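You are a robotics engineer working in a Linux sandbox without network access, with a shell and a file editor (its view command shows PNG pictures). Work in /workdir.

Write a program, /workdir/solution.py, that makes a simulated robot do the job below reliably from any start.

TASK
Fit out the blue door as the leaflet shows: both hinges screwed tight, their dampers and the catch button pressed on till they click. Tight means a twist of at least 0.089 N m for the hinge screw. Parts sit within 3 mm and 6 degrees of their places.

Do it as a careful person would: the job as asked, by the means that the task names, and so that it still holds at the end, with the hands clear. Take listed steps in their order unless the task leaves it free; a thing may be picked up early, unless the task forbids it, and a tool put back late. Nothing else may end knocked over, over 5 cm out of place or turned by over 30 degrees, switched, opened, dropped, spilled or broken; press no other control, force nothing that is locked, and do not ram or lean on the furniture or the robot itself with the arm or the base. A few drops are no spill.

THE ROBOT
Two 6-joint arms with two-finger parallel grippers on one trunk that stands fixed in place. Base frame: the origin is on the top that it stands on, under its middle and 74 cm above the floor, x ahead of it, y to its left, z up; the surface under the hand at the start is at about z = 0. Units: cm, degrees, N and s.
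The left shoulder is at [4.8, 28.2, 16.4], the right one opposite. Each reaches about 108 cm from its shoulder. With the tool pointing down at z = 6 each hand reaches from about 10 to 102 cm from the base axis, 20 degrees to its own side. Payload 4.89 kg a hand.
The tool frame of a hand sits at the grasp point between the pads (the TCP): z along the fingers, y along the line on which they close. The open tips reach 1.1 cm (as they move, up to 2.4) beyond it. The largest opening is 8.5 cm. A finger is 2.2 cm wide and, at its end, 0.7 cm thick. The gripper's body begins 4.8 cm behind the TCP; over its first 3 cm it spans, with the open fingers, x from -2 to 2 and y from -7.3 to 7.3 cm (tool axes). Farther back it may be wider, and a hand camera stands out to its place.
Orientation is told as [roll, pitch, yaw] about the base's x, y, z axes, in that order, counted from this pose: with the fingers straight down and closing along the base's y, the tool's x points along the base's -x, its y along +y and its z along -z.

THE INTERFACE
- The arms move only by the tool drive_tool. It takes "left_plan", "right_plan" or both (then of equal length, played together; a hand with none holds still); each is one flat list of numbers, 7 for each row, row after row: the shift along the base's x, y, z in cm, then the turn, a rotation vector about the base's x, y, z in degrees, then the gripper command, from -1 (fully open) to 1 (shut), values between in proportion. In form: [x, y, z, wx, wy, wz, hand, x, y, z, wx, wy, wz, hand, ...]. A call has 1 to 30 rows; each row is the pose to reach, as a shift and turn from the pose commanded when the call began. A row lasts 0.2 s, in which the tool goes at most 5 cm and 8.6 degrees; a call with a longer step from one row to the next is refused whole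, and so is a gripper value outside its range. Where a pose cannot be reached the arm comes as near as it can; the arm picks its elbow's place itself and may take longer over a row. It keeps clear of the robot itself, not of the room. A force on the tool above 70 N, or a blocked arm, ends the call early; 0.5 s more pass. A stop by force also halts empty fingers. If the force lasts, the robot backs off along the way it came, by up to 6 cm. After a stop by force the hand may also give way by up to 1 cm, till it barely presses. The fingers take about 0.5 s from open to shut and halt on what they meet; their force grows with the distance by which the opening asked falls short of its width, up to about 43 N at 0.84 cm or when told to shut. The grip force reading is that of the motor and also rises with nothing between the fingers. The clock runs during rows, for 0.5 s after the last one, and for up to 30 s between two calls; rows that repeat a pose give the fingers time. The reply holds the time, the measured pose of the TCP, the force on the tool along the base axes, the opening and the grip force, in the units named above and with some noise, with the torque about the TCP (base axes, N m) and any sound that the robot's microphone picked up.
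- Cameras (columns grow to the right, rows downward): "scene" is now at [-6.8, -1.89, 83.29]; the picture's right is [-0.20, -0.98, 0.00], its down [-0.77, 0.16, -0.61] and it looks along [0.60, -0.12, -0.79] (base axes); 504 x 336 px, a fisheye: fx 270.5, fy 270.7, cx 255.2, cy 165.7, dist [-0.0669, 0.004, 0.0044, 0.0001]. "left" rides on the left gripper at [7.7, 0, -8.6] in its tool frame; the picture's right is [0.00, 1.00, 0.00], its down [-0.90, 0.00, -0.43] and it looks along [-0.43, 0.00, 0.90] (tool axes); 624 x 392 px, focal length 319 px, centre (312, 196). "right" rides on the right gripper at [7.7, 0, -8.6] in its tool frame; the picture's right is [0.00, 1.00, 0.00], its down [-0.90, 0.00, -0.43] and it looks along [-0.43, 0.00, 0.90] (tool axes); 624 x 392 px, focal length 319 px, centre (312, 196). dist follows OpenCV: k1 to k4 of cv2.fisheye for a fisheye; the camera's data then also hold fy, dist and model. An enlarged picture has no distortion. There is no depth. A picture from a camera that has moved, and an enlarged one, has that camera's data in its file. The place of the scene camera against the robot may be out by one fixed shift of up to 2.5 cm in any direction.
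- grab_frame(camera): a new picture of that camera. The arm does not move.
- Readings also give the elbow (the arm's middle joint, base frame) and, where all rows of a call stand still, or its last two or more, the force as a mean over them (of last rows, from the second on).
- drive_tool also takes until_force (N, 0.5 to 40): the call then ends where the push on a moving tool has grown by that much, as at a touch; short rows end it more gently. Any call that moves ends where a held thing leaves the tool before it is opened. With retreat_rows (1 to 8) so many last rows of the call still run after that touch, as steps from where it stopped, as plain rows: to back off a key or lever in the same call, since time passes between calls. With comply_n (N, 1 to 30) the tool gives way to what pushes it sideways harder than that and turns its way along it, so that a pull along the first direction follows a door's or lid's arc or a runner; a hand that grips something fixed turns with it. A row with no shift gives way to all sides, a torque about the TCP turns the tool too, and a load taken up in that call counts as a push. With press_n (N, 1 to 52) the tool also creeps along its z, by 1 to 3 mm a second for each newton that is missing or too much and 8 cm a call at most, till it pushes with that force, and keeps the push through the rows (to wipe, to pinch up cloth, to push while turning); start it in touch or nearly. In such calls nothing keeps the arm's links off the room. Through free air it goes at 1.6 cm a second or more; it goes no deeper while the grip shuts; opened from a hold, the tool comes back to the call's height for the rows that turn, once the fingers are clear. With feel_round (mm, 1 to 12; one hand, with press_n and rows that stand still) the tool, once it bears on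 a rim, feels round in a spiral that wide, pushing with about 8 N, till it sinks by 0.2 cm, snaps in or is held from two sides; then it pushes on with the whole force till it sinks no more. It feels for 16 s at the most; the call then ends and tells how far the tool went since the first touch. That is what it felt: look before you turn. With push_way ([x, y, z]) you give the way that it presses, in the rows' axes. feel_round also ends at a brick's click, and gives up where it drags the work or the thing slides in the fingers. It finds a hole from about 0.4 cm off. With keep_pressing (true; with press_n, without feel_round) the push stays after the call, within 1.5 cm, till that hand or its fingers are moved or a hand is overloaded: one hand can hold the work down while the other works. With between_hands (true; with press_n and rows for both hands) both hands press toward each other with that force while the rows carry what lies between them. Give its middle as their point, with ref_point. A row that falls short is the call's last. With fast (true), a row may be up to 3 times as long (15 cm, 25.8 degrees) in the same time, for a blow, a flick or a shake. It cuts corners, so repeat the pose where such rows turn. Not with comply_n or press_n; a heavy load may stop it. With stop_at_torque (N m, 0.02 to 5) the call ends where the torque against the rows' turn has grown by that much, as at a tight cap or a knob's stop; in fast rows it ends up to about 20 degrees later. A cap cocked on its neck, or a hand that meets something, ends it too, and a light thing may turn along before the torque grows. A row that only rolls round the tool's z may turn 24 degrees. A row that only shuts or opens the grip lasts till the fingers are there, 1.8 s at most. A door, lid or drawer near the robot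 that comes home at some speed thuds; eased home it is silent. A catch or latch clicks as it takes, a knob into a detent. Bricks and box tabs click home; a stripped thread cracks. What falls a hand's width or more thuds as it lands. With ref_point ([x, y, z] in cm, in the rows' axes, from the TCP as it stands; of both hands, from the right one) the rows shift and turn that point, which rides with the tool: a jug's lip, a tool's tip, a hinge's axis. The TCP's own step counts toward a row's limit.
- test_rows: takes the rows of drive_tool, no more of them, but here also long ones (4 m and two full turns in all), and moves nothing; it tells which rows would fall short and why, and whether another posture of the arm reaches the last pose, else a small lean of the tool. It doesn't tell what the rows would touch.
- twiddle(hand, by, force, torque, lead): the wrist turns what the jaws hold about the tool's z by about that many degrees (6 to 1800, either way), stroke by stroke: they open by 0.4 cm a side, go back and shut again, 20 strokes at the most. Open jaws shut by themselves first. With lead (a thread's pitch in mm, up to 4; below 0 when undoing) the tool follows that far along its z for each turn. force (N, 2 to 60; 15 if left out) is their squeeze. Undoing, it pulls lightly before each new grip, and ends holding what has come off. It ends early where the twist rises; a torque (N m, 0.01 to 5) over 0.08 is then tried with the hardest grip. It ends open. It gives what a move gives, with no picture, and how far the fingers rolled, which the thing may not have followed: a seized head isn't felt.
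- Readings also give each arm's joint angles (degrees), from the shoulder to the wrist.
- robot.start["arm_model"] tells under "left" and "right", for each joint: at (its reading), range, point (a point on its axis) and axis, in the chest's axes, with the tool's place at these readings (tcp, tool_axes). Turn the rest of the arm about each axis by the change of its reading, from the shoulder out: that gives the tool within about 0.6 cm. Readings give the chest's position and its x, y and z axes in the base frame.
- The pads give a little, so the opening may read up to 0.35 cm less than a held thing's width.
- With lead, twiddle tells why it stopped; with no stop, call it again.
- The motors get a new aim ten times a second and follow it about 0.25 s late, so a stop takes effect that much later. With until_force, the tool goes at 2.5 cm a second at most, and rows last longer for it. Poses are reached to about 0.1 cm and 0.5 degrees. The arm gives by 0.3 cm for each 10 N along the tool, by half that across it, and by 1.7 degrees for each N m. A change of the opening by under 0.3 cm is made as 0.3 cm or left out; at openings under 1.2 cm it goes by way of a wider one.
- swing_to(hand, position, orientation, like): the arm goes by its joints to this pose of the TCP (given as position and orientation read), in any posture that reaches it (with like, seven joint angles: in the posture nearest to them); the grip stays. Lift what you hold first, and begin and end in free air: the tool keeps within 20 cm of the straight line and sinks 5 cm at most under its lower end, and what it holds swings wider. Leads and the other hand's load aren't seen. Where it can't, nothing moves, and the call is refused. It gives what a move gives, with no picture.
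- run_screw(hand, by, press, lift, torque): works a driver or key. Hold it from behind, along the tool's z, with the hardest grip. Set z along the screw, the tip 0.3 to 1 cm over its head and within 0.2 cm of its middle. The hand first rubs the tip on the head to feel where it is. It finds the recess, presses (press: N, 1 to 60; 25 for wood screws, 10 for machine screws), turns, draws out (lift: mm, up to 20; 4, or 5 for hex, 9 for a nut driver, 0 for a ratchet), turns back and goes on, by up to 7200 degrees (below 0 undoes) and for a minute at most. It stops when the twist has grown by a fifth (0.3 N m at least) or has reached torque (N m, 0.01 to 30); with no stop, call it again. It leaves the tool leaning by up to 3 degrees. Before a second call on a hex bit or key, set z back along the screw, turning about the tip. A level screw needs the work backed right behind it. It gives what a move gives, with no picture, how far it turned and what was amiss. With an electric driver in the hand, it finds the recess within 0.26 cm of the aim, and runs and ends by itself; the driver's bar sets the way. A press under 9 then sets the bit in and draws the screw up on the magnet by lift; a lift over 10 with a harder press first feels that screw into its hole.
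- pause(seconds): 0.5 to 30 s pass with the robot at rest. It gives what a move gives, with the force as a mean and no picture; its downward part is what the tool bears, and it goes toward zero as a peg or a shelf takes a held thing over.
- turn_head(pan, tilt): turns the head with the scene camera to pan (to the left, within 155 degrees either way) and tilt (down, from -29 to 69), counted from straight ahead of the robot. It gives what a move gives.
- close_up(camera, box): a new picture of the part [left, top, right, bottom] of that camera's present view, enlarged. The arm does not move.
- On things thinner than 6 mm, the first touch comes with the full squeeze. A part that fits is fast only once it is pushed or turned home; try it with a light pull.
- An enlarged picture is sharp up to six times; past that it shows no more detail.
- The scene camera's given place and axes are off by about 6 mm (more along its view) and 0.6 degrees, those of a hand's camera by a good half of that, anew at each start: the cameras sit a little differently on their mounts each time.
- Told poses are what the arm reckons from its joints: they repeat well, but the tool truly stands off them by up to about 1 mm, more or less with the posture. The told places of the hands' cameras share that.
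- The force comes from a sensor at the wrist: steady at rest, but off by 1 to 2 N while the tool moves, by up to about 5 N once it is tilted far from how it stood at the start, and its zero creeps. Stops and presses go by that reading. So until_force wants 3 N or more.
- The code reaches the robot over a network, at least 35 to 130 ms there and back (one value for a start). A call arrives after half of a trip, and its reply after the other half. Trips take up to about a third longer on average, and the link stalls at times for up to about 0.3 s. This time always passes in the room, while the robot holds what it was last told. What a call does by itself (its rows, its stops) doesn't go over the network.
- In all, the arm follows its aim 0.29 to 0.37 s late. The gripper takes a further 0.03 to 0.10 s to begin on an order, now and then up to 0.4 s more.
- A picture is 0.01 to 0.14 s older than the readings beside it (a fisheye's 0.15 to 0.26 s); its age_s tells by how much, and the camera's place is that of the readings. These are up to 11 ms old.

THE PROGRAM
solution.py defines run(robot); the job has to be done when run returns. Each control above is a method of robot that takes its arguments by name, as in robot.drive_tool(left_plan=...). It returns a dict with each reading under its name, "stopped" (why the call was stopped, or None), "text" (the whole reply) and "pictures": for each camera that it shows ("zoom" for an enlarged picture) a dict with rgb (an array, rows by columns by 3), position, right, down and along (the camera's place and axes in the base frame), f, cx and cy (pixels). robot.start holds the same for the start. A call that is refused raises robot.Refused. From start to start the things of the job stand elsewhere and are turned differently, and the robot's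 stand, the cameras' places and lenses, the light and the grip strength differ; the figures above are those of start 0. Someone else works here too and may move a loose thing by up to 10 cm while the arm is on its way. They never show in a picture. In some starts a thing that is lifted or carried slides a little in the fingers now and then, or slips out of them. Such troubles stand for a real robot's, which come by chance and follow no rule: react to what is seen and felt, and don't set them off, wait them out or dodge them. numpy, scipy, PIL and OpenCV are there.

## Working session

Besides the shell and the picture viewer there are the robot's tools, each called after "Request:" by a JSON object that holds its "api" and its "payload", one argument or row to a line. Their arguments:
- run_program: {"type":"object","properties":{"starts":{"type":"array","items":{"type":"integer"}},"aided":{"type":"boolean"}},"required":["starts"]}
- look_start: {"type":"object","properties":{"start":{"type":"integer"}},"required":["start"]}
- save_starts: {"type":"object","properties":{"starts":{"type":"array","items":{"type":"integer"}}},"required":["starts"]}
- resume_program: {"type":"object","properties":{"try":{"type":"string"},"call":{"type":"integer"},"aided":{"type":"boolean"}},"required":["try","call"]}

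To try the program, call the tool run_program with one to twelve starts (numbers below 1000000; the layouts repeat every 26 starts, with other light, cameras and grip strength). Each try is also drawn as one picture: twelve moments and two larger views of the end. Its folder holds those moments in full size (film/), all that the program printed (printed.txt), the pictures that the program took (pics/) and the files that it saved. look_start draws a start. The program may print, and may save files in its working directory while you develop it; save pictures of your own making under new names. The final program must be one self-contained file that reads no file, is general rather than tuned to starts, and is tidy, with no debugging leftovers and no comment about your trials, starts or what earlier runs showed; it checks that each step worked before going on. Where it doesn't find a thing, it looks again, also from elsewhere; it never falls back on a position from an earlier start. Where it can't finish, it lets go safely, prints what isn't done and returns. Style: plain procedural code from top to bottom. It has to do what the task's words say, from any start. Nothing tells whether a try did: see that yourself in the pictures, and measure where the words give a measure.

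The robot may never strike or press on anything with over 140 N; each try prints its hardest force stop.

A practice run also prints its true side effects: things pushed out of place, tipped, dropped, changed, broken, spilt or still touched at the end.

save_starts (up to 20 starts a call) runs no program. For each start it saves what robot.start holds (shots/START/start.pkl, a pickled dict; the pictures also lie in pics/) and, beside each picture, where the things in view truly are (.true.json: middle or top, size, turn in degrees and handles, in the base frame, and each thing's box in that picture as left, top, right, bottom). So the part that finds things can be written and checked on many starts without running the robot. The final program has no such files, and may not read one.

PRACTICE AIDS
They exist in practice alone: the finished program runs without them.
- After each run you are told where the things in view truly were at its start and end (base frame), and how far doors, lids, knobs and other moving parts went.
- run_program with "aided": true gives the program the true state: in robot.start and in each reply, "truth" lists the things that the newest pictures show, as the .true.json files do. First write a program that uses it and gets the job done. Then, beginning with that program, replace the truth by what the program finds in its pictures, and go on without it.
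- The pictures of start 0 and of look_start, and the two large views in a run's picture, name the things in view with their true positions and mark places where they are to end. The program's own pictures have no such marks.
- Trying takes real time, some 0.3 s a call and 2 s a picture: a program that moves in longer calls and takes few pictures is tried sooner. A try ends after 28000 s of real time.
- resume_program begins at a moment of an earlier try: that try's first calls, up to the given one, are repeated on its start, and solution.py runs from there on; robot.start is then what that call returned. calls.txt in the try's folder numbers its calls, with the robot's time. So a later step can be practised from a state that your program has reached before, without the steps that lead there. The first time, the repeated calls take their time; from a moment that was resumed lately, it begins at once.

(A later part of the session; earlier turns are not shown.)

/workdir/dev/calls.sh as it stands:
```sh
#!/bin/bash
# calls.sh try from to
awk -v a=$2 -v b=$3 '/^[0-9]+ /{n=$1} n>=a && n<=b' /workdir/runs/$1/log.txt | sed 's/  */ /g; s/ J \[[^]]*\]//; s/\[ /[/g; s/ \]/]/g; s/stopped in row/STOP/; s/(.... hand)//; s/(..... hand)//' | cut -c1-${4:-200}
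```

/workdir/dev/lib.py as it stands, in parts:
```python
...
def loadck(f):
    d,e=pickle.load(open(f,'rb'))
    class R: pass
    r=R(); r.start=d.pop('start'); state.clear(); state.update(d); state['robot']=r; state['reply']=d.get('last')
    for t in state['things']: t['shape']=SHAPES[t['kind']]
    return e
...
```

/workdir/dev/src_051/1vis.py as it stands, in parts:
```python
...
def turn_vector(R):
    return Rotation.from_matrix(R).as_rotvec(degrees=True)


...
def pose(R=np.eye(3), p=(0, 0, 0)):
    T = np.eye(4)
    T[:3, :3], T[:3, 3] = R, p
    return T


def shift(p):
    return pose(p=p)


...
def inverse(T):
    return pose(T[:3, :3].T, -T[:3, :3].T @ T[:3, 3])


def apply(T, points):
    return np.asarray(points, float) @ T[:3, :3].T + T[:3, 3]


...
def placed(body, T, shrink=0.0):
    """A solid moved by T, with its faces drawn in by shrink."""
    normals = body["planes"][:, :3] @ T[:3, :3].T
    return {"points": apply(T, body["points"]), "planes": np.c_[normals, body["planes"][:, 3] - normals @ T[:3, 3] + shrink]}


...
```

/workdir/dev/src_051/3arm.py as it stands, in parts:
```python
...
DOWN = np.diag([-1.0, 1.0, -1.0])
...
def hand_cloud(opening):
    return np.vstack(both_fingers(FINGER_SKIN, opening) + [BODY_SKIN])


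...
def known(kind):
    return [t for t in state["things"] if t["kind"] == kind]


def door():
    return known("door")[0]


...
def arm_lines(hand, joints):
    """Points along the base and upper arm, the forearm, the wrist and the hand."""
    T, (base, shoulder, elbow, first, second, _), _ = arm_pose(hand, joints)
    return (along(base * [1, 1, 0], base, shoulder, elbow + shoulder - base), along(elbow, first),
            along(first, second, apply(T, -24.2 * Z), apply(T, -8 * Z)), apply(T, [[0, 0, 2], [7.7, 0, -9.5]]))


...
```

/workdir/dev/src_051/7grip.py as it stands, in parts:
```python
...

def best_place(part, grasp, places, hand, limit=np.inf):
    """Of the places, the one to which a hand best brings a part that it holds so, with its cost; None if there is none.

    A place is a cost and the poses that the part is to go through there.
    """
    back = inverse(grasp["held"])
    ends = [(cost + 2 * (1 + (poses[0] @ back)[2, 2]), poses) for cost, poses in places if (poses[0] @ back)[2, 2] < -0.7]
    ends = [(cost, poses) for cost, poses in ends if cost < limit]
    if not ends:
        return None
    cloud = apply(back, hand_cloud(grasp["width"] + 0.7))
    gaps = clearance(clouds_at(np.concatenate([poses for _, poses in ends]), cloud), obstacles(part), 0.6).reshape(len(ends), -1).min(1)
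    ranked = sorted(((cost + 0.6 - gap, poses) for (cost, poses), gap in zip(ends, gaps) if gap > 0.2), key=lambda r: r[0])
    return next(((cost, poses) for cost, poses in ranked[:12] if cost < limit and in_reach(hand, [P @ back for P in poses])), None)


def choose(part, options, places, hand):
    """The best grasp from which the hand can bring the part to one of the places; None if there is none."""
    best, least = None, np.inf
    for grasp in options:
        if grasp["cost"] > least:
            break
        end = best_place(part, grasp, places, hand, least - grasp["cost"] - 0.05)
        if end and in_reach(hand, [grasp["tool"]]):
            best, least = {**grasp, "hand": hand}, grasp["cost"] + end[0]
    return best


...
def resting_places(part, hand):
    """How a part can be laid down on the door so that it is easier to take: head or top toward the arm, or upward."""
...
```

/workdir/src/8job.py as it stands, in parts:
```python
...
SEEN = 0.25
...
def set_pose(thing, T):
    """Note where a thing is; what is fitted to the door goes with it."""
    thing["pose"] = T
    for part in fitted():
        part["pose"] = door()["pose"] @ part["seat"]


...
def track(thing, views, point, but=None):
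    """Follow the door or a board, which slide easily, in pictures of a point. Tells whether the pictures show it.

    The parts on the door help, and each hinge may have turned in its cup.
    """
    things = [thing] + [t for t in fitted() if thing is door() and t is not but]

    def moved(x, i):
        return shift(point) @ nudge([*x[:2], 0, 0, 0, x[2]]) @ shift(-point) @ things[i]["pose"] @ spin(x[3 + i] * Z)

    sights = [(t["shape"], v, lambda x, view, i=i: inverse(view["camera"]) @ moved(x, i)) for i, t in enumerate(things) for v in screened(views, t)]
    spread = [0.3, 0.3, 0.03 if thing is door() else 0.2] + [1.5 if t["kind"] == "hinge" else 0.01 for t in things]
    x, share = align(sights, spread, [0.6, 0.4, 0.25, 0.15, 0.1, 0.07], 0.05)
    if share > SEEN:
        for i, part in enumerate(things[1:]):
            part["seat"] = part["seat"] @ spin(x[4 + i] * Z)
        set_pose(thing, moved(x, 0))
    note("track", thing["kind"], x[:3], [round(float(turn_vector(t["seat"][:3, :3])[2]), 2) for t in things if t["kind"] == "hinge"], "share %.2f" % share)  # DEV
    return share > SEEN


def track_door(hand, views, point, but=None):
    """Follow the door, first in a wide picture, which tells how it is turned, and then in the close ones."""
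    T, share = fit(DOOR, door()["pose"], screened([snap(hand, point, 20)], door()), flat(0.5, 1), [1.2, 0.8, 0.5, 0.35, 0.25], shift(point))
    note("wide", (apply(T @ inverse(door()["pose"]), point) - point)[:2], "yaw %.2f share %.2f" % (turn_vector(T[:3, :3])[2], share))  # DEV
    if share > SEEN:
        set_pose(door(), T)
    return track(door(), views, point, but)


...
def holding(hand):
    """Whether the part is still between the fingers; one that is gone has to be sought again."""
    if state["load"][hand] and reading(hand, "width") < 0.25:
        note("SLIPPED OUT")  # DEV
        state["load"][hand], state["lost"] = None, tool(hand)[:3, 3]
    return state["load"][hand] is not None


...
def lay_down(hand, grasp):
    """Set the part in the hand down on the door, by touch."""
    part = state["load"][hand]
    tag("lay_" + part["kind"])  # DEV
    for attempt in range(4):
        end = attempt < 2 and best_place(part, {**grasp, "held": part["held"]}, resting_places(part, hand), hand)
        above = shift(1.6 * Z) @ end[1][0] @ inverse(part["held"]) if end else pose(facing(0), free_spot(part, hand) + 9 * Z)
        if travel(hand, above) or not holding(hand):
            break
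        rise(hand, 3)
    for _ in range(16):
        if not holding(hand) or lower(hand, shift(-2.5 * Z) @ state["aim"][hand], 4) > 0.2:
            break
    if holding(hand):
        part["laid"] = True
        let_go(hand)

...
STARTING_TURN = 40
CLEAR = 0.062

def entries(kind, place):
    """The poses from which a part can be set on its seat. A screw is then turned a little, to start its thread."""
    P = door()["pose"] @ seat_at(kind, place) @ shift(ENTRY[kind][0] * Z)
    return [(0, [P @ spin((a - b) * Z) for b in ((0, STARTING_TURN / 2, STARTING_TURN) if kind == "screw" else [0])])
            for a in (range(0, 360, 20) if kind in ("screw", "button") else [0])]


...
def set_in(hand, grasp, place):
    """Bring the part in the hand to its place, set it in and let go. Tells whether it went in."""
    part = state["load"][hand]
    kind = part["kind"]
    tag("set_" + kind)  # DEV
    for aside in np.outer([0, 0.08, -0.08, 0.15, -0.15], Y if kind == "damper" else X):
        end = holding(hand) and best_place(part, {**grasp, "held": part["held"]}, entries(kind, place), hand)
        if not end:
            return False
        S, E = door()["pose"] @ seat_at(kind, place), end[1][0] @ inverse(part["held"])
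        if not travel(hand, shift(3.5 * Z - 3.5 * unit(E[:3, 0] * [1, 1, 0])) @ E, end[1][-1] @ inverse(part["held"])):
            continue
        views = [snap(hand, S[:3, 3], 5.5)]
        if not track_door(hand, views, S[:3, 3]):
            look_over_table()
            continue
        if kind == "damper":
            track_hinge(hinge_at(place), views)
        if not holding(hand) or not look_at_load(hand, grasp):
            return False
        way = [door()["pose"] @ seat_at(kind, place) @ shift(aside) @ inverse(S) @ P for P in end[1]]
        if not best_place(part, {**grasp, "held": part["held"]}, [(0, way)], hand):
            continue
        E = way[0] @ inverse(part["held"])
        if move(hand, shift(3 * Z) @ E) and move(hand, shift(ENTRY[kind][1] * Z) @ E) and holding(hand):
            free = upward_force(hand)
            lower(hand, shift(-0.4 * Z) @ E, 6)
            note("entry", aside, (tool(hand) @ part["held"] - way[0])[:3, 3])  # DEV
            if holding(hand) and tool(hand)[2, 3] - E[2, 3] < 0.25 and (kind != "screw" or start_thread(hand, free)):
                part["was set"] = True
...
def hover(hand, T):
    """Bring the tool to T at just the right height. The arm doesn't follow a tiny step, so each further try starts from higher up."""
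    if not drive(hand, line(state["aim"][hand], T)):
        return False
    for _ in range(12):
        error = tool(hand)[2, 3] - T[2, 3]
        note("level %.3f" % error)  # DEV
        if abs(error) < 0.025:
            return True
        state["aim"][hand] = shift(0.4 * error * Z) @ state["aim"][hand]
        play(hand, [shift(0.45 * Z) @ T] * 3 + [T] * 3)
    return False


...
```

```bash
cd /workdir && dev/calls.sh 053_start142 640 690 150 | grep -v "view" | sed -E 's/ t [0-9.]+//; s/tighten //' | cut -c1-150
```

```text
641 check_screw l n 13 p [40.28 10.92 5.8] o [0.0, -0.3, -90.0] F [0.1, -0.7, -0.3] Tq [0.12, 0.02, 0.01] w 1.44 g 0.0 | 
642 check_screw l n 17 {'until_force': 4} p [40.37 10.97 4.43] o [0.0, -0.3, -90.0] F [0.5, -1.0, 0.2] Tq [0.15, 0.05, 0.01] w 1.44 g 0.6 | ST
flange -0.032
643 l n 7 p [40.29 10.9 4.48] o [0.0, 0.1, -54.7] F [0.6, -0.9, -0.8] Tq [0.14, 0.12, 0.0] w 1.44 g 0.0 | 
level -0.012
644 l n 3 p [40.31 10.92 4.5] o [0.1, 0.0, -54.8] F [2.0, 0.6, -0.4] Tq [0.11, 0.07, -0.01] w 0.87 g 41.1 | 
645 l n 6 p [40.31 10.93 4.46] o [0.0, 0.0, -124.5] F [0.6, -0.6, -0.4] Tq [0.09, 0.06, -0.01] w 0.87 g 40.5 | 
646 l n 3 p [40.31 10.93 4.46] o [0.0, 0.0, -124.5] F [-0.4, -0.7, -0.7] Tq [0.12, -0.03, -0.01] w 1.37 g 0.2 | 
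647 l n 11 p [40.29 10.93 4.44] o [0.1, 0.0, -54.7] F [0.5, -0.9, -0.3] Tq [0.14, 0.07, -0.01] w 1.37 g 0.0 | 
level -0.052
648 l n 6 p [40.29 10.92 4.53] o [0.1, 0.0, -54.7] F [0.3, -0.8, 0.0] Tq [0.12, 0.05, 0.0] w 1.37 g 0.0 | 
level 0.038
649 l n 6 p [40.28 10.93 4.46] o [0.1, 0.0, -54.7] F [0.4, -0.7, -0.7] Tq [0.13, 0.08, 0.01] w 1.37 g 0.1 | 
level -0.032
650 l n 6 p [40.31 10.91 4.51] o [0.1, 0.0, -54.7] F [-0.1, -0.9, -0.2] Tq [0.14, 0.01, 0.0] w 1.37 g 0.1 | 
level 0.018
651 l n 3 p [40.31 10.91 4.52] o [0.1, 0.1, -54.7] F [-0.4, -0.3, 0.7] Tq [0.12, -0.01, 0.01] w 0.87 g 41.2 | 
652 l n 6 p [40.27 10.89 4.49] o [0.1, 0.4, -124.6] F [-0.5, -1.1, 0.2] Tq [0.19, 0.01, 0.01] w 0.87 g 40.8 | 
653 l n 3 p [40.28 10.89 4.53] o [-0.1, 0.1, -124.7] F [0.3, -0.4, -0.7] Tq [0.08, 0.06, -0.01] w 1.44 g 0.2 | 
654 l n 11 p [40.27 10.89 4.5] o [0.0, 0.1, -54.6] F [0.7, -0.4, -0.5] Tq [0.08, 0.12, 0.0] w 1.44 g 0.0 | 
level 0.008
655 l n 3 p [40.28 10.91 4.52] o [0.1, 0.1, -54.6] F [1.5, 1.1, -0.1] Tq [0.08, 0.08, 0.01] w 0.87 g 41.1 | 
656 l n 6 p [40.27 10.91 4.48] o [0.0, 0.1, -124.6] F [0.5, -0.8, -0.8] Tq [0.16, 0.09, 0.01] w 0.87 g 40.7 | 
657 l n 3 p [40.26 10.91 4.48] o [0.0, 0.1, -124.5] F [0.5, -0.6, -1.1] Tq [0.1, 0.09, 0.0] w 1.44 g 0.1 | 
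658 l n 11 p [40.25 10.91 4.45] o [0.1, 0.1, -54.6] F [0.0, -0.8, -0.7] Tq [0.13, 0.02, 0.0] w 1.44 g 0.0 | 
level -0.042
659 l n 6 p [40.27 10.9 4.52] o [0.1, 0.1, -54.6] F [0.2, -0.6, -0.1] Tq [0.12, 0.04, 0.0] w 1.44 g 0.0 | 
level 0.028
660 l n 6 p [40.27 10.9 4.52] o [0.1, 0.1, -54.6] F [0.3, -0.5, 0.3] Tq [0.08, 0.05, 0.0] w 1.44 g 0.1 | 
level 0.028
661 l n 6 p [40.27 10.89 4.52] o [0.1, 0.1, -54.6] F [0.0, -1.5, 0.0] Tq [0.22, 0.02, 0.01] w 1.44 g 0.1 | 
level 0.028
662 l n 6 p [40.29 10.88 4.5] o [0.1, 0.1, -54.6] F [0.4, -0.6, 0.0] Tq [0.1, 0.07, 0.01] w 1.44 g 0.0 | 
level 0.008
663 l n 3 p [40.29 10.89 4.5] o [0.1, 0.1, -54.6] F [0.6, 0.4, 0.7] Tq [0.08, 0.06, 0.01] w 0.87 g 39.9 | 
664 l n 6 p [40.25 10.9 4.47] o [0.1, 0.0, -124.8] F [-3.0, -2.4, 0.6] Tq [0.17, 0.08, 0.01] w 0.87 g 41.2 | 
665 l n 3 p [40.34 10.94 4.46] o [0.0, -0.1, -124.8] F [0.2, -1.0, -0.1] Tq [0.17, 0.06, 0.0] w 1.44 g 0.1 | 
666 l n 11 p [40.32 10.94 4.44] o [0.1, 0.0, -54.5] F [0.1, -0.9, -1.1] Tq [0.14, 0.02, 0.0] w 1.44 g 0.1 | 
level -0.052
667 l n 6 p [40.32 10.95 4.55] o [0.1, 0.0, -54.5] F [-0.1, -0.7, -0.3] Tq [0.14, -0.02, 0.0] w 1.44 g 0.2 | 
level 0.058
668 l n 6 p [40.33 10.94 4.54] o [0.1, 0.0, -54.5] F [0.3, -0.8, -0.6] Tq [0.13, 0.06, 0.01] w 1.44 g 0.2 | 
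level 0.048
669 l n 6 p [40.31 10.93 4.44] o [0.1, 0.0, -54.5] F [0.0, -0.8, -0.2] Tq [0.14, 0.0, 0.0] w 1.44 g 0.0 | 
level -0.052
670 l n 6 p [40.31 10.93 4.42] o [0.1, 0.0, -54.5] F [-0.3, -0.3, -0.7] Tq [0.05, -0.04, 0.0] w 1.44 g 0.1 | 
level -0.072
671 l n 6 p [40.3 10.94 4.54] o [0.1, 0.0, -54.5] F [0.1, -1.0, -0.4] Tq [0.15, 0.01, 0.0] w 1.44 g 0.1 | 
level 0.048
672 l n 6 p [40.3 10.93 4.46] o [0.1, 0.0, -54.5] F [0.9, -0.4, -0.6] Tq [0.07, 0.14, 0.0] w 1.44 g 0.1 | 
level -0.032
673 l n 6 p [40.29 10.93 4.47] o [0.1, 0.0, -54.5] F [0.5, -1.2, -0.8] Tq [0.17, 0.09, 0.0] w 1.44 g 0.0 | 
level -0.022
674 l n 3 p [40.27 10.92 4.47] o [0.0, 0.1, -54.5] F [-1.3, -1.6, -0.2] Tq [0.18, 0.08, -0.01] w 0.87 g 40.8 | 
675 l n 6 p [40.31 10.87 4.77] o [-0.1, 0.2, -124.9] F [1.6, -2.0, 4.5] Tq [0.06, 0.09, 0.0] w 0.0 g 31.3 | 
676 l n 3 p [40.31 10.87 4.78] o [0.1, 0.1, -125.0] F [0.5, -0.9, -0.5] Tq [0.15, 0.09, -0.02] w 1.41 g 0.0 | 
677 l n 11 p [40.25 10.9 4.45] o [0.0, 0.2, -54.8] F [0.3, -0.7, -0.5] Tq [0.13, 0.06, -0.01] w 1.41 g 0.1 | 
level -0.042
678 l n 6 p [40.26 10.89 4.57] o [0.0, 0.2, -54.8] F [0.1, -0.7, -0.6] Tq [0.12, 0.01, 0.01] w 1.41 g 0.1 | 
level 0.078
679 l n 6 p [40.26 10.89 4.45] o [0.0, 0.2, -54.8] F [0.4, -0.4, -0.4] Tq [0.09, 0.08, 0.0] w 1.41 g 0.1 | 
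level -0.042
680 l n 6 p [40.26 10.89 4.58] o [0.0, 0.2, -54.8] F [0.6, -0.9, -0.5] Tq [0.13, 0.1, 0.01] w 1.41 g 0.0 | 
level 0.088
681 l n 6 p [40.28 10.91 4.47] o [0.0, 0.2, -54.8] F [0.0, -1.0, -0.6] Tq [0.15, 0.02, 0.0] w 1.41 g 0.0 | 
level -0.022
682 l n 3 p [40.32 10.95 4.49] o [0.1, 0.2, -54.8] F [2.3, 0.8, -0.6] Tq [0.18, 0.03, 0.0] w 0.87 g 40.1 | 
683 l n 6 p [40.35 10.86 4.47] o [0.2, 0.0, -124.4] F [0.7, -1.7, -0.3] Tq [0.12, -0.05, 0.12] w 0.87 g 40.8 | 
684 l n 3 p [40.31 10.95 4.46] o [0.2, 0.0, -124.5] F [-0.4, -0.9, -0.7] Tq [0.14, -0.05, -0.01] w 1.37 g 0.0 | 
685 l n 11 p [40.26 10.94 4.43] o [0.2, 0.1, -54.8] F [-0.9, -1.1, -0.1] Tq [0.11, 0.15, -0.03] w 1.37 g 0.6 | 
level -0.062
686 l n 6 p [40.27 10.94 4.52] o [0.2, 0.1, -54.8] F [-0.6, -1.5, -0.9] Tq [0.19, 0.03, -0.01] w 1.37 g 0.3 | 
level 0.028
687 l n 6 p [40.27 10.94 4.5] o [0.2, 0.1, -54.8] F [-0.2, -0.8, -0.4] Tq [0.12, 0.07, -0.01] w 1.37 g 0.5 | 
level 0.008
688 l n 3 p [40.22 10.9 4.49] o [0.1, 0.1, -54.8] F [-1.9, -2.0, -0.6] Tq [0.08, 0.08, -0.02] w 0.87 g 40.9 | 
689 l n 6 p [40.34 10.93 4.46] o [0.3, 0.1, -124.5] F [3.1, -2.0, -0.5] Tq [0.1, -0.02, 0.12] w 0.87 g 40.7 | 
690 l n 3 p [40.3 10.93 4.44] o [-0.1, 0.3, -124.6] F [-0.5, -0.4, -0.7] Tq [0.08, -0.06, 0.0] w 1.37 g 0.0 | 
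```

```bash
cd /workdir && python3 - <<'EOF'
p='src/8job.py'; s=open(p).read()
s=s.replace("if abs(error) < 0.025:","if abs(error) < 0.028:").replace("shift(0.4 * error * Z)","shift(0.2 * error * Z)").replace("CLEAR = 0.062","CLEAR = 0.065").replace("    for _ in range(12):\n        error =","    for _ in range(16):\n        error =")
s=s.replace('''    """Follow the door, first in a wide picture, which tells how it is turned, and then in the close ones."""''','''    """Follow the door, first in a wide picture, which tells how it is turned and whether it has slid far, and then in the close ones."""''')
s=s.replace('''    if share > SEEN:
        set_pose(door(), T)
    return track(door(), views, point, but)''','''    slid = apply(T @ inverse(door()["pose"]), point) - point
    if share > SEEN:
        set_pose(door(), T if np.linalg.norm(slid) > 0.6 else shift(-slid) @ T)
    return track(door(), views, point, but)''')
s=s.replace('''end = holding(hand) and best_place(part, {**grasp, "held": part["held"]}, entries(kind, place), hand)''','''end = holding(hand) and best_place(part, {**grasp, "held": part["held"]}, entries(kind, place), hand, 0.1)''')
s=s.replace('''if not best_place(part, {**grasp, "held": part["held"]}, [(0, way)], hand):''','''if not best_place(part, {**grasp, "held": part["held"]}, [(0, way)], hand, 0.1):''')
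s=s.replace('''resting_places(part, hand), hand)
        above''','''resting_places(part, hand), hand, 0.1)
        above''')
open(p,'w').write(s)
p='src/7grip.py'; s=open(p).read()
s=s.replace('def best_place(part, grasp, places, hand, limit=np.inf):','def best_place(part, grasp, places, hand, room, limit=np.inf):')
s=s.replace('''    A place is a cost and the poses that the part is to go through there.''','''    A place is a cost and the poses that the part is to go through there; room is the gap that the hand has to keep.''')
s=s.replace('if gap > 0.2), key','if gap > room), key').replace('end = best_place(part, grasp, places, hand, least - grasp["cost"] - 0.05)','end = best_place(part, grasp, places, hand, 0.2, least - grasp["cost"] - 0.05)')
open(p,'w').write(s)
EOF
grep -n "best_place" src/*.py | cut -c1-200; ls runs/051_start152 | grep -v "^v[0-9]\|^ck"; ls runs/051_start152/film; dev/notes.sh 051_start152 140 | grep -v "^wide\|^track\|^pull\|^flange" | head -70
```

```text
src/7grip.py:75:def best_place(part, grasp, places, hand, room, limit=np.inf):
src/7grip.py:97:        end = best_place(part, grasp, places, hand, 0.2, least - grasp["cost"] - 0.05)
src/8job.py:259:        end = attempt < 2 and best_place(part, {**grasp, "held": part["held"]}, resting_places(part, hand), hand, 0.1)
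src/8job.py:304:        end = holding(hand) and best_place(part, {**grasp, "held": part["held"]}, entries(kind, place), hand, 0.1)
src/8job.py:319:        if not best_place(part, {**grasp, "held": part["held"]}, [(0, way)], hand, 0.1):
calls.txt
film
film.png
log.txt
pics
printed.txt
solution.py
00_0s.png
01_49s.png
02_119s.png
03_186s.png
04_290s.png
05_535s.png
06_840s.png
07_1039s.png
08_1278s.png
09_1571s.png
10_2036s.png
11_2388s.png
cal right 9 [-0.21 0.233 -0.012 -0.012 -0.01 0.308 0.157 0.053 -0.544 0.041 0.044 -0.32 ] 0.5844418691492425
cal left 9 [ 0.012 0.024 0.046 -0.016 -0.003 -0.002 0.274 -0.328 -0.573 0.101 -0.031 0.202] 0.556785621039669
located hinge [38.847 38.316 1.252] from [38.6 38.52 1.2 ] tilt 22.0 share 0.68
located hinge [25.308 15.413 1.704] from [25.08 15.4 1.2 ] tilt 25.0 share 0.70
located damper [40.042 16.72 1.857] from [40.05 16.8 1.2 ] tilt 0.0 share 0.71
located damper [48.022 24.182 1.848] from [47.945 24.089 1.2 ] tilt 0.0 share 0.74
located button [ 30.267 -24.117 1.91 ] from [ 30.2 -24. 1.2] tilt 0.0 share 0.73
located screw [ 36.118 -37.542 1.257] from [ 36. -37.2 1.2] tilt 79.0 share 0.46
located screw [ 34.517 -30.363 1.257] from [ 34.8 -30.8 1.2] tilt 79.0 share 0.33
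located screw [ 36.878 -24.055 1.257] from [ 37. -23.6 1.2] tilt 79.0 share 0.37
located screw [ 57.019 -23.992 0.357] from [ 56.8 -23.8 1.2] tilt 79.0 share 0.36
CHECKPOINT 182 hinge real 212 cpu 21
located hinge [38.827 38.312 1.278] from [38.847 38.316 1.252] tilt 22.0 share 0.70
PLAN hinge {'cost': -1.62, 'contact': [-0.0, -0.0, 2.0], 'width': 1.4, 'opening': 2.4, 'up': [0.02, 0.0, 1.0], 'rough': False, 'gap': 0.6, '
hover [ 0.009 -0.004 0. ] 0.1 share 0.71
load hinge [0.097 0.016 0.002] [ 0.008 -7.579 -0.016] share 0.73 plain 0.73
entry [0. 0. 0.] [ 0.044 -0.074 0.123]
CHECKPOINT 211 fast real 264 cpu 27
measured hinge [ 0.07 -0.02 0.042] [-0.31 -0.073 0.185] share 0.71
CHECKPOINT 221 hinge real 272 cpu 27
located hinge [25.318 15.419 1.7 ] from [25.308 15.413 1.704] tilt 24.0 share 0.72
PLAN hinge {'cost': -1.62, 'contact': [0.0, -0.0, 2.0], 'width': 1.4, 'opening': 2.4, 'up': [-0.0, 0.0, 1.0], 'rough': False, 'gap': 0.6, 'h
hover [-0.001 -0.046 0. ] 0.0 share 0.72
load hinge [ 0.004 0.005 -0. ] [ 0.403 -0.044 -0.1 ] share 0.75 plain 0.75
entry [0. 0. 0.] [-0.042 0.023 0.01 ]
CHECKPOINT 250 fast real 320 cpu 32
measured hinge [-0.039 0.013 0.052] [-0.384 -0.441 -0.188] share 0.68
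CHECKPOINT 260 screw real 328 cpu 32
located screw [ 57.018 -23.991 0.357] from [ 57.019 -23.992 0.357] tilt 79.0 share 0.37
PLAN screw {'cost': 0.02, 'contact': [-0.85, -0.0, 2.18], 'width': 0.88, 'opening': 1.88, 'up': [0.0, 0.0, 1.0], 'rough': False, 'gap': 0.28
hover [0.001 0.009 0. ] 0.8 share 0.59
SETBACK set_in
CHECKPOINT 288 screw real 505 cpu 65
located screw [ 31.452 -11.044 2.157] from [ 31.508 -11.024 2.21 ] tilt 79.0 share 0.37
PLAN screw {'cost': -0.03, 'contact': [-0.85, -0.0, 2.18], 'width': 0.88, 'opening': 1.88, 'up': [0.0, 0.0, 1.0], 'rough': False, 'gap': 0.3
hover [-0.047 -0.006 0. ] 0.1 share 0.67
load screw [-0.075 0.011 0.001] [2.745 0.499 0.349] share 0.63 plain 0.60
entry [0. 0. 0.] [-0. 0.018 -0.082]
CHECKPOINT 318 screw real 695 cpu 97
located screw [ 36.157 -37.58 1.257] from [ 36.118 -37.542 1.257] tilt 79.0 share 0.37
PLAN screw {'cost': 0.87, 'contact': [-0.85, 0.0, 2.18], 'width': 0.88, 'opening': 1.42, 'up': [0.0, 0.0, 1.0], 'rough': False, 'gap': 0.19,
hover [0.007 0.019 0. ] 0.4 share 0.58
load screw [-0.045 0.004 0.001] [ 0.322 -0.449 -1.099] share 0.64 plain 0.64
SETBACK set_in
CHECKPOINT 348 screw real 873 cpu 130
located screw [ 31.575 -10.897 2.157] from [ 31.558 -10.86 2.128] tilt 79.0 share 0.48
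PLAN screw {'cost': -0.03, 'contact': [-0.85, 0.0, 2.18], 'width': 0.88, 'opening': 1.88, 'up': [0.0, 0.0, 1.0], 'rough': False, 'gap': 0.33
hover [ 0.008 -0.007 0. ] 0.0 share 0.66
SLIPPED OUT
CHECKPOINT 367 screw real 949 cpu 152
located screw [ 33.463 -10.214 2.157] from [ 33.4 -10.4 2.5] tilt 79.0 share 0.43
located screw [ 33.451 -10.229 2.157] from [ 33.463 -10.214 2.157] tilt 79.0 share 0.40
PLAN screw {'cost': -0.03, 'contact': [-0.85, -0.0, 2.18], 'width': 0.88, 'opening': 1.88, 'up': [0.0, 0.0, 1.0], 'rough': False, 'gap': 0.3
hover [-0.032 0.037 0. ] 0.4 share 0.66
load screw [ 0.039 -0.001 -0.001] [-1.926 1.359 -2.024] share 0.64 plain 0.64
entry [0. 0. 0.] [-0.053 0.032 0.377]
SLIPPED OUT
SETBACK entry
CHECKPOINT 444 screw real 1101 cpu 180
located screw [44.498 -1.5 2.157] from [44.6 -1.8 2.5] tilt 79.0 share 0.55
located screw [44.497 -1.506 2.157] from [44.498 -1.5 2.157] tilt 79.0 share 0.44
PLAN screw {'cost': 0.01, 'contact': [-0.85, -0.0, 2.18], 'width': 0.88, 'opening': 1.88, 'up': [0.0, 0.0, 1.0], 'rough': False, 'gap': 0.3,
hover [ 0.027 -0.034 0. ] 0.7 share 0.63
load screw [-0.015 0.019 -0.001] [2.87 0.918 0.025] share 0.70 plain 0.68
entry [0. 0. 0.] [-0.049 -0.009 -0.026]
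CHECKPOINT 527 screw real 1287 cpu 210
located screw [ 36.867 -24.071 1.257] from [ 36.878 -24.055 1.257] tilt 79.0 share 0.36
PLAN screw {'cost': 0.01, 'contact': [-0.85, -0.0, 2.18], 'width': 0.88, 'opening': 1.88, 'up': [0.0, 0.0, 1.0], 'rough': False, 'gap': 0.3,
hover [0.012 0.001 0. ] 0.6 share 0.48
load screw [ 0.018 -0.013 -0.001] [-0.006 1.552 0.142] share 0.64 plain 0.64
```

View /workdir/runs/051_start152/film.png

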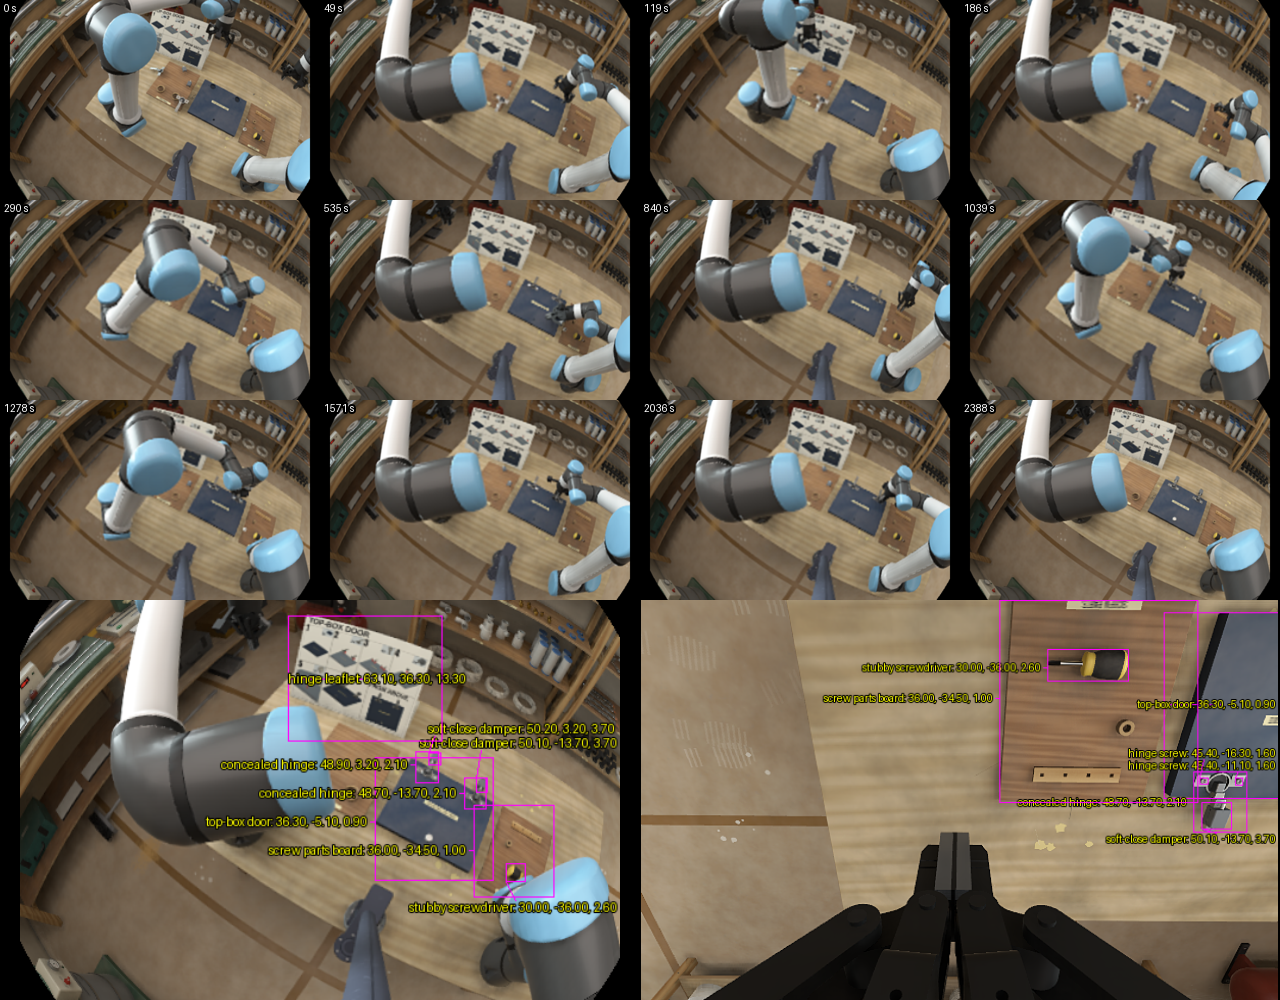

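```bash
cd /workdir && cat dev/lib.py | head -50; python3 - <<'EOF'
import cv2,glob,numpy as np
fs=sorted(glob.glob('/workdir/runs/051_start152/film/*.png'))
ims=[cv2.imread(f,0).astype(np.float32) for f in fs]
print(ims[0].shape)
h,w=ims[0].shape
x0,x1,y0,y1=int(w*.50),int(w*.63),int(h*.15),int(h*.28)
ref=ims[-1][y0:y1,x0:x1]
for f,i in zip(fs,ims):
    r=cv2.matchTemplate(i[y0-6:y1+6,x0-6:x1+6],ref,cv2.TM_CCOEFF_NORMED)
    d,resp=cv2.phaseCorrelate(i[y0:y1,x0:x1],ref)
    print(f[-12:],np.round(d,2),round(resp,2),r.max().round(2))
EOF
```

```text
# offline: load final-style modules
import pickle, glob, os, sys, time
import numpy as np, cv2
np.set_printoptions(suppress=True,linewidth=200,precision=3)
for _f in sorted(glob.glob('/workdir/src/[1-8]*.py')): exec(compile(open(_f).read(),_f,'exec'))
def record(view,rgb): pass
def note(*a): pass
def tag(t): pass
def loadv(f,info=None):
    d=pickle.load(open(f,'rb')); d['rgb']=cv2.imdecode(d['jpg'],1)[...,::-1].copy(); d['tones']=tones(d['rgb']); d['slopes']={}; d['file']=f
    if info and '_over' in f:
        d['tool']=shift(info['offset'][d['hand']])@d['tool']; d['camera']=d['tool']@info['mount'][d['hand']]
    return d
def loadall(pat,info=None): return [loadv(f,info) for f in sorted(glob.glob(pat))]
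def loadinfo(r): return pickle.load(open(r+'/info.pkl','rb'))
def bgr(view,gain=1.0,up=1): return cv2.resize(np.clip(view['rgb'][...,::-1]*float(gain),0,255).astype(np.uint8),None,fx=up,fy=up,interpolation=cv2.INTER_CUBIC)
def draw(view,model,W,im=None,col=(0,255,0),step=0.06,up=1,gain=1.0):
    if im is None: im=bgr(view,gain,up)
    T=inverse(view['camera'])@W
    pts,n,d=contour(model,T,view,step)
    for u in pixels(view,apply(T,pts)):
        u=(u+0.5)*up-0.5
        x,y=int(round(u[0])),int(round(u[1]))
        im[y:y+1+(up>1),x:x+1+(up>1)]=col
    return im
def tile(ims,cols,out,sc=1.0,flip=True):
    if flip: ims=[i[::-1,::-1] for i in ims]
    h=max(i.shape[0] for i in ims); w=max(i.shape[1] for i in ims)
    ims=[np.pad(i,((0,h-i.shape[0]),(0,w-i.shape[1]),(0,0))) for i in ims]
    while len(ims)%cols: ims.append(ims[0]*0)
    m=np.vstack([np.hstack(ims[i:i+cols]) for i in range(0,len(ims),cols)])
    if sc!=1: m=cv2.resize(m,None,fx=sc,fy=sc,interpolation=cv2.INTER_AREA)
    cv2.imwrite(out,m)
RUNS=sorted(glob.glob('/workdir/runs/036_*')+glob.glob('/workdir/runs/037_*')+glob.glob('/workdir/runs/038_*')+glob.glob('/workdir/runs/039_*'),key=lambda r:int(r.split('start')[1])%26)
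def layout(r): return int(r.split('start')[1])%26
def truthpose(t): return pose(turn((t['yaw']+90)*Z),[*t['centre'][:2],0])
def checkpoint(*a, **k): pass
def loadck(f):
    d,e=pickle.load(open(f,'rb'))
    class R: pass
    r=R(); r.start=d.pop('start'); state.clear(); state.update(d); state['robot']=r; state['reply']=d.get('last')
    for t in state['things']: t['shape']=SHAPES[t['kind']]
    return e
def viewtimes(run):
    out={}; t=0
    for l in open('/workdir/runs/%s/log.txt'%run):
        w=l.split()
        if w and w[0].isdigit() and 't' in w: t=float(w[w.index('t')+1])
        if w and w[0]=='view': out[int(w[1])]=t
    return out
(400, 640)
lm/00_0s.png [ 0.69 -1.02] 0.91 0.99
m/01_49s.png [ 0.58 -0.68] 0.8 0.98
/02_119s.png [ 0.85 -1.47] 0.46 0.62
/03_186s.png [ 0.59 -0.67] 0.8 0.98
/04_290s.png [-0.82 -2.13] 0.16 0.1
/05_535s.png [ 0.59 -0.65] 0.79 0.98
/06_840s.png [ 0.59 -0.71] 0.79 0.98
07_1039s.png [-0.31 -0.86] 0.23 0.41
08_1278s.png [ 0.46 -1.39] 0.25 0.17
09_1571s.png [ 0.59 -0.66] 0.8 0.98
10_2036s.png [ 0.58 -0.68] 0.79 0.98
11_2388s.png [-0.  0.] 1.0 1.0
```

```bash
cd /workdir && cat > dev/near.py <<'EOF'
# near.py TRY t0 t1 : clearance of hand and arm to the leaflet at each logged pose
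import sys,re
exec(open('/workdir/dev/lib.py').read())
r=sys.argv[1]; t0,t1=float(sys.argv[2]),float(sys.argv[3])
loadck(sorted(glob.glob('/workdir/runs/%s/ck*'%r))[0])
leaf=known('leaflet')[0]; S=placed(leaf['shape']['solids'][0],leaf['pose'])
print(leaf['pose'][:3,3],turn_vector(leaf['pose'][:3,:3]))
for l in open('/workdir/runs/%s/log.txt'%r):
    m=re.match(r'(\d+) (\w*) (\w) t (\S+) n (\d+) (.*?)p \[(.*?)\] o \[(.*?)\] F \[(.*?)\] Tq \[(.*?)\] w (\S+) g (\S+) J \[(.*?)\]',l)
    if m and t0<=float(m[4])<=t1:
        hand={'l':'left','r':'right'}[m[3]]
        T=pose(Rotation.from_euler('xyz',eval(m[8]),degrees=True).as_matrix()@DOWN,np.array(m[7].split(),float))
        c=apply(T,hand_cloud(float(m[11]))); d=(c@S['planes'][:,:3].T+S['planes'][:,3]).max(1).min()
        J=np.array(m[13].split(),float); tr,fo,wr,en=arm_lines(hand,J); links=np.vstack([fo,wr[:12]])
        d2=(links@S['planes'][:,:3].T+S['planes'][:,3]).max(1).min()
        if d<float(sys.argv[4]) or d2<11: print(m[1],m[2],m[3],m[4],'n',m[5],'p',m[7],'o',m[8],'F',m[9],'hand %.1f arm %.1f'%(d,d2))
EOF
OMP_NUM_THREADS=1 python3 dev/near.py 051_start152 2030 2400 9; OMP_NUM_THREADS=1 python3 dev/near.py 051_start152 0 50 7
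```

```text
[52.934 35.794  0.   ] [0.    0.    2.418]
1263 see_damper l 2048.2 n 12 p 46.29 25.2   9.36 o 0.2, 11.5, -0.2 F -0.8, 0.7, 0.0 hand 6.6 arm 17.5
1269 see_damper l 2053.5 n 12 p 51.28 15.58  8.67 o 0.1, 18.7, 45.0 F -0.3, 0.4, 0.8 hand 1.9 arm 11.8
1271 take_damper l 2058.1 n 3 p 51.28 15.58  8.67 o 0.1, 18.7, 45.0 F -0.2, 0.4, 0.9 hand 1.9 arm 11.8
1273 take_damper l 2062.3 n 17 p 44.84 16.21  7.61 o -7.1, -4.4, -76.4 F 0.2, 0.3, -0.4 hand 6.7 arm 20.8
1277 take_damper l 2071.7 n 17 p 39.61 16.72  4.25 o 0.5, 0.0, -176.8 F -0.1, 0.2, 0.0 hand 8.6 arm 26.0
1278 take_damper l 2073.2 n 3 p 39.61 16.72  4.27 o 0.5, 0.0, -176.8 F -0.1, 0.1, 0.1 hand 8.7 arm 26.0
1281 set_damper l 2078.1 n 13 p 47.74  9.12  8.36 o 0.4, -0.2, -77.1 F -0.6, 0.2, -1.3 hand 6.2 arm 21.3
1282 set_damper l 2081.2 n 12 p 54.02  3.27  9.68 o 0.3, -0.2, -0.6 F -0.6, 0.3, -0.8 hand 5.8 arm 16.2
1286 set_damper l 2084.0 n 4 p 50.6   3.25  9.16 o 1.0, -0.5, -1.1 F -0.5, 0.1, -1.1 hand 7.1 arm 18.7
1287 set_damper l 2085.3 n 3 p 50.55  3.24  7.41 o 1.0, -0.5, -1.1 F 0.0, 0.5, -0.4 hand 6.8 arm 18.3
1288 set_damper l 2088.7 n 16 p 50.58  3.23  6.22 o 1.0, -0.5, -1.1 F -0.3, -0.3, 0.8 hand 6.3 arm 17.7
1289 set_damper l 2090.2 n 3 p 50.58  3.23  6.22 o 1.0, -0.5, -1.1 F -0.1, 0.1, 0.0 hand 6.2 arm 17.7
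1290 set_damper l 2091.7 n 4 p 50.58  3.24  9.17 o 1.0, -0.5, -1.1 F -0.4, 0.1, -0.6 hand 6.9 arm 18.7
1292 check_damper l 2094.2 n 9 p 59.63  5.22 12.16 o 0.0, 3.7, -46.1 F -0.8, 0.5, -0.7 hand 4.0 arm 11.5
1303 press l 2104.5 n 13 p 49.95  3.26  8.22 o -0.1, -0.1, -90.4 F 0.0, -0.3, -0.7 hand 8.5 arm 18.9
1304 press l 2107.7 n 15 p 49.95  3.27  7.09 o -0.1, -0.1, -90.4 F -0.1, -0.2, -0.1 hand 8.1 arm 18.9
1305 press l 2110.4 n 10 p 49.96  3.25  7.05 o 0.0, 0.0, -90.3 F -6.5, 3.4, 23.6 hand 8.1 arm 18.2
1306 press l 2113.1 n 10 p 49.98  3.22  7.01 o 0.1, 0.0, -90.3 F -8.4, 4.0, 29.8 hand 8.1 arm 18.3
1307 press l 2115.8 n 10 p 49.96  3.27  6.96 o 0.1, -0.1, -90.3 F -9.9, 3.4, 37.6 hand 8.1 arm 18.3
1308 press l 2117.3 n 4 p 49.97  3.26  8.27 o -0.1, -0.1, -90.4 F -0.4, 0.0, -0.8 hand 8.5 arm 18.9
1310 check_damper l 2118.9 n 4 p 54.17  1.09 14.52 o 0.1, -11.6, -90.4 F -0.2, -0.1, 0.0 hand 7.0 arm 18.1
1320 see_damper l 2127.3 n 10 p 47.65 22.74 13.18 o 0.3, -14.3, -90.3 F -0.1, -0.5, 0.2 hand 8.8 arm 22.4
1326 see_damper l 2133.6 n 16 p 55.33 16.16  8.2  o 0.1, 25.3, -90.1 F -0.7, 1.0, -0.9 hand 0.2 arm 13.6
1328 take_damper l 2137.1 n 3 p 55.31 16.14  8.22 o 0.1, 25.3, -90.1 F -1.1, 0.5, -0.4 hand -1.2 arm 13.6
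1330 take_damper l 2140.3 n 12 p 50.01 21.67 15.02 o -4.1, 6.2, -125.2 F 0.0, -0.1, -1.1 hand 6.7 arm 21.9
1331 take_damper l 2143.2 n 11 p 47.7  23.98  6.7  o 0.1, 0.2, -140.2 F -0.3, 0.3, -0.2 hand 3.2 arm 19.4
1333 take_damper l 2144.6 n 3 p 47.7  23.84  5.97 o 0.1, 0.2, -140.2 F -0.1, 0.0, -0.4 hand 2.9 arm 19.5
1334 take_damper l 2148.7 n 17 p 47.67 23.88  4.29 o 0.1, 0.2, -140.2 F -0.3, -0.1, -0.1 hand 2.1 arm 18.8
1335 take_damper l 2150.2 n 3 p 47.69 23.91  4.22 o 0.1, 0.2, -140.2 F -0.5, 0.0, -0.2 hand 2.0 arm 18.3
1336 take_damper l 2151.7 n 4 p 47.65 23.9   6.76 o 0.1, 0.2, -140.2 F 0.0, -0.1, -0.9 hand 3.3 arm 19.9
1338 set_damper l 2155.2 n 13 p 50.77  5.11 11.02 o -0.1, 0.5, -69.8 F -0.2, 0.4, -0.6 hand 5.9 arm 19.4
1419 over l 2273.4 n 6 p 61.19 41.73 35.57 o 0.3, 11.3, 0.2 F -0.9, 0.6, -0.2 hand 7.7 arm 32.5
1422 over l 2276.2 n 10 p 61.15 13.76 35.64 o 0.3, 11.3, 0.2 F -0.4, 0.7, 0.2 hand 8.8 arm 33.4
[52.934 35.794  0.   ] [0.    0.    2.418]
```

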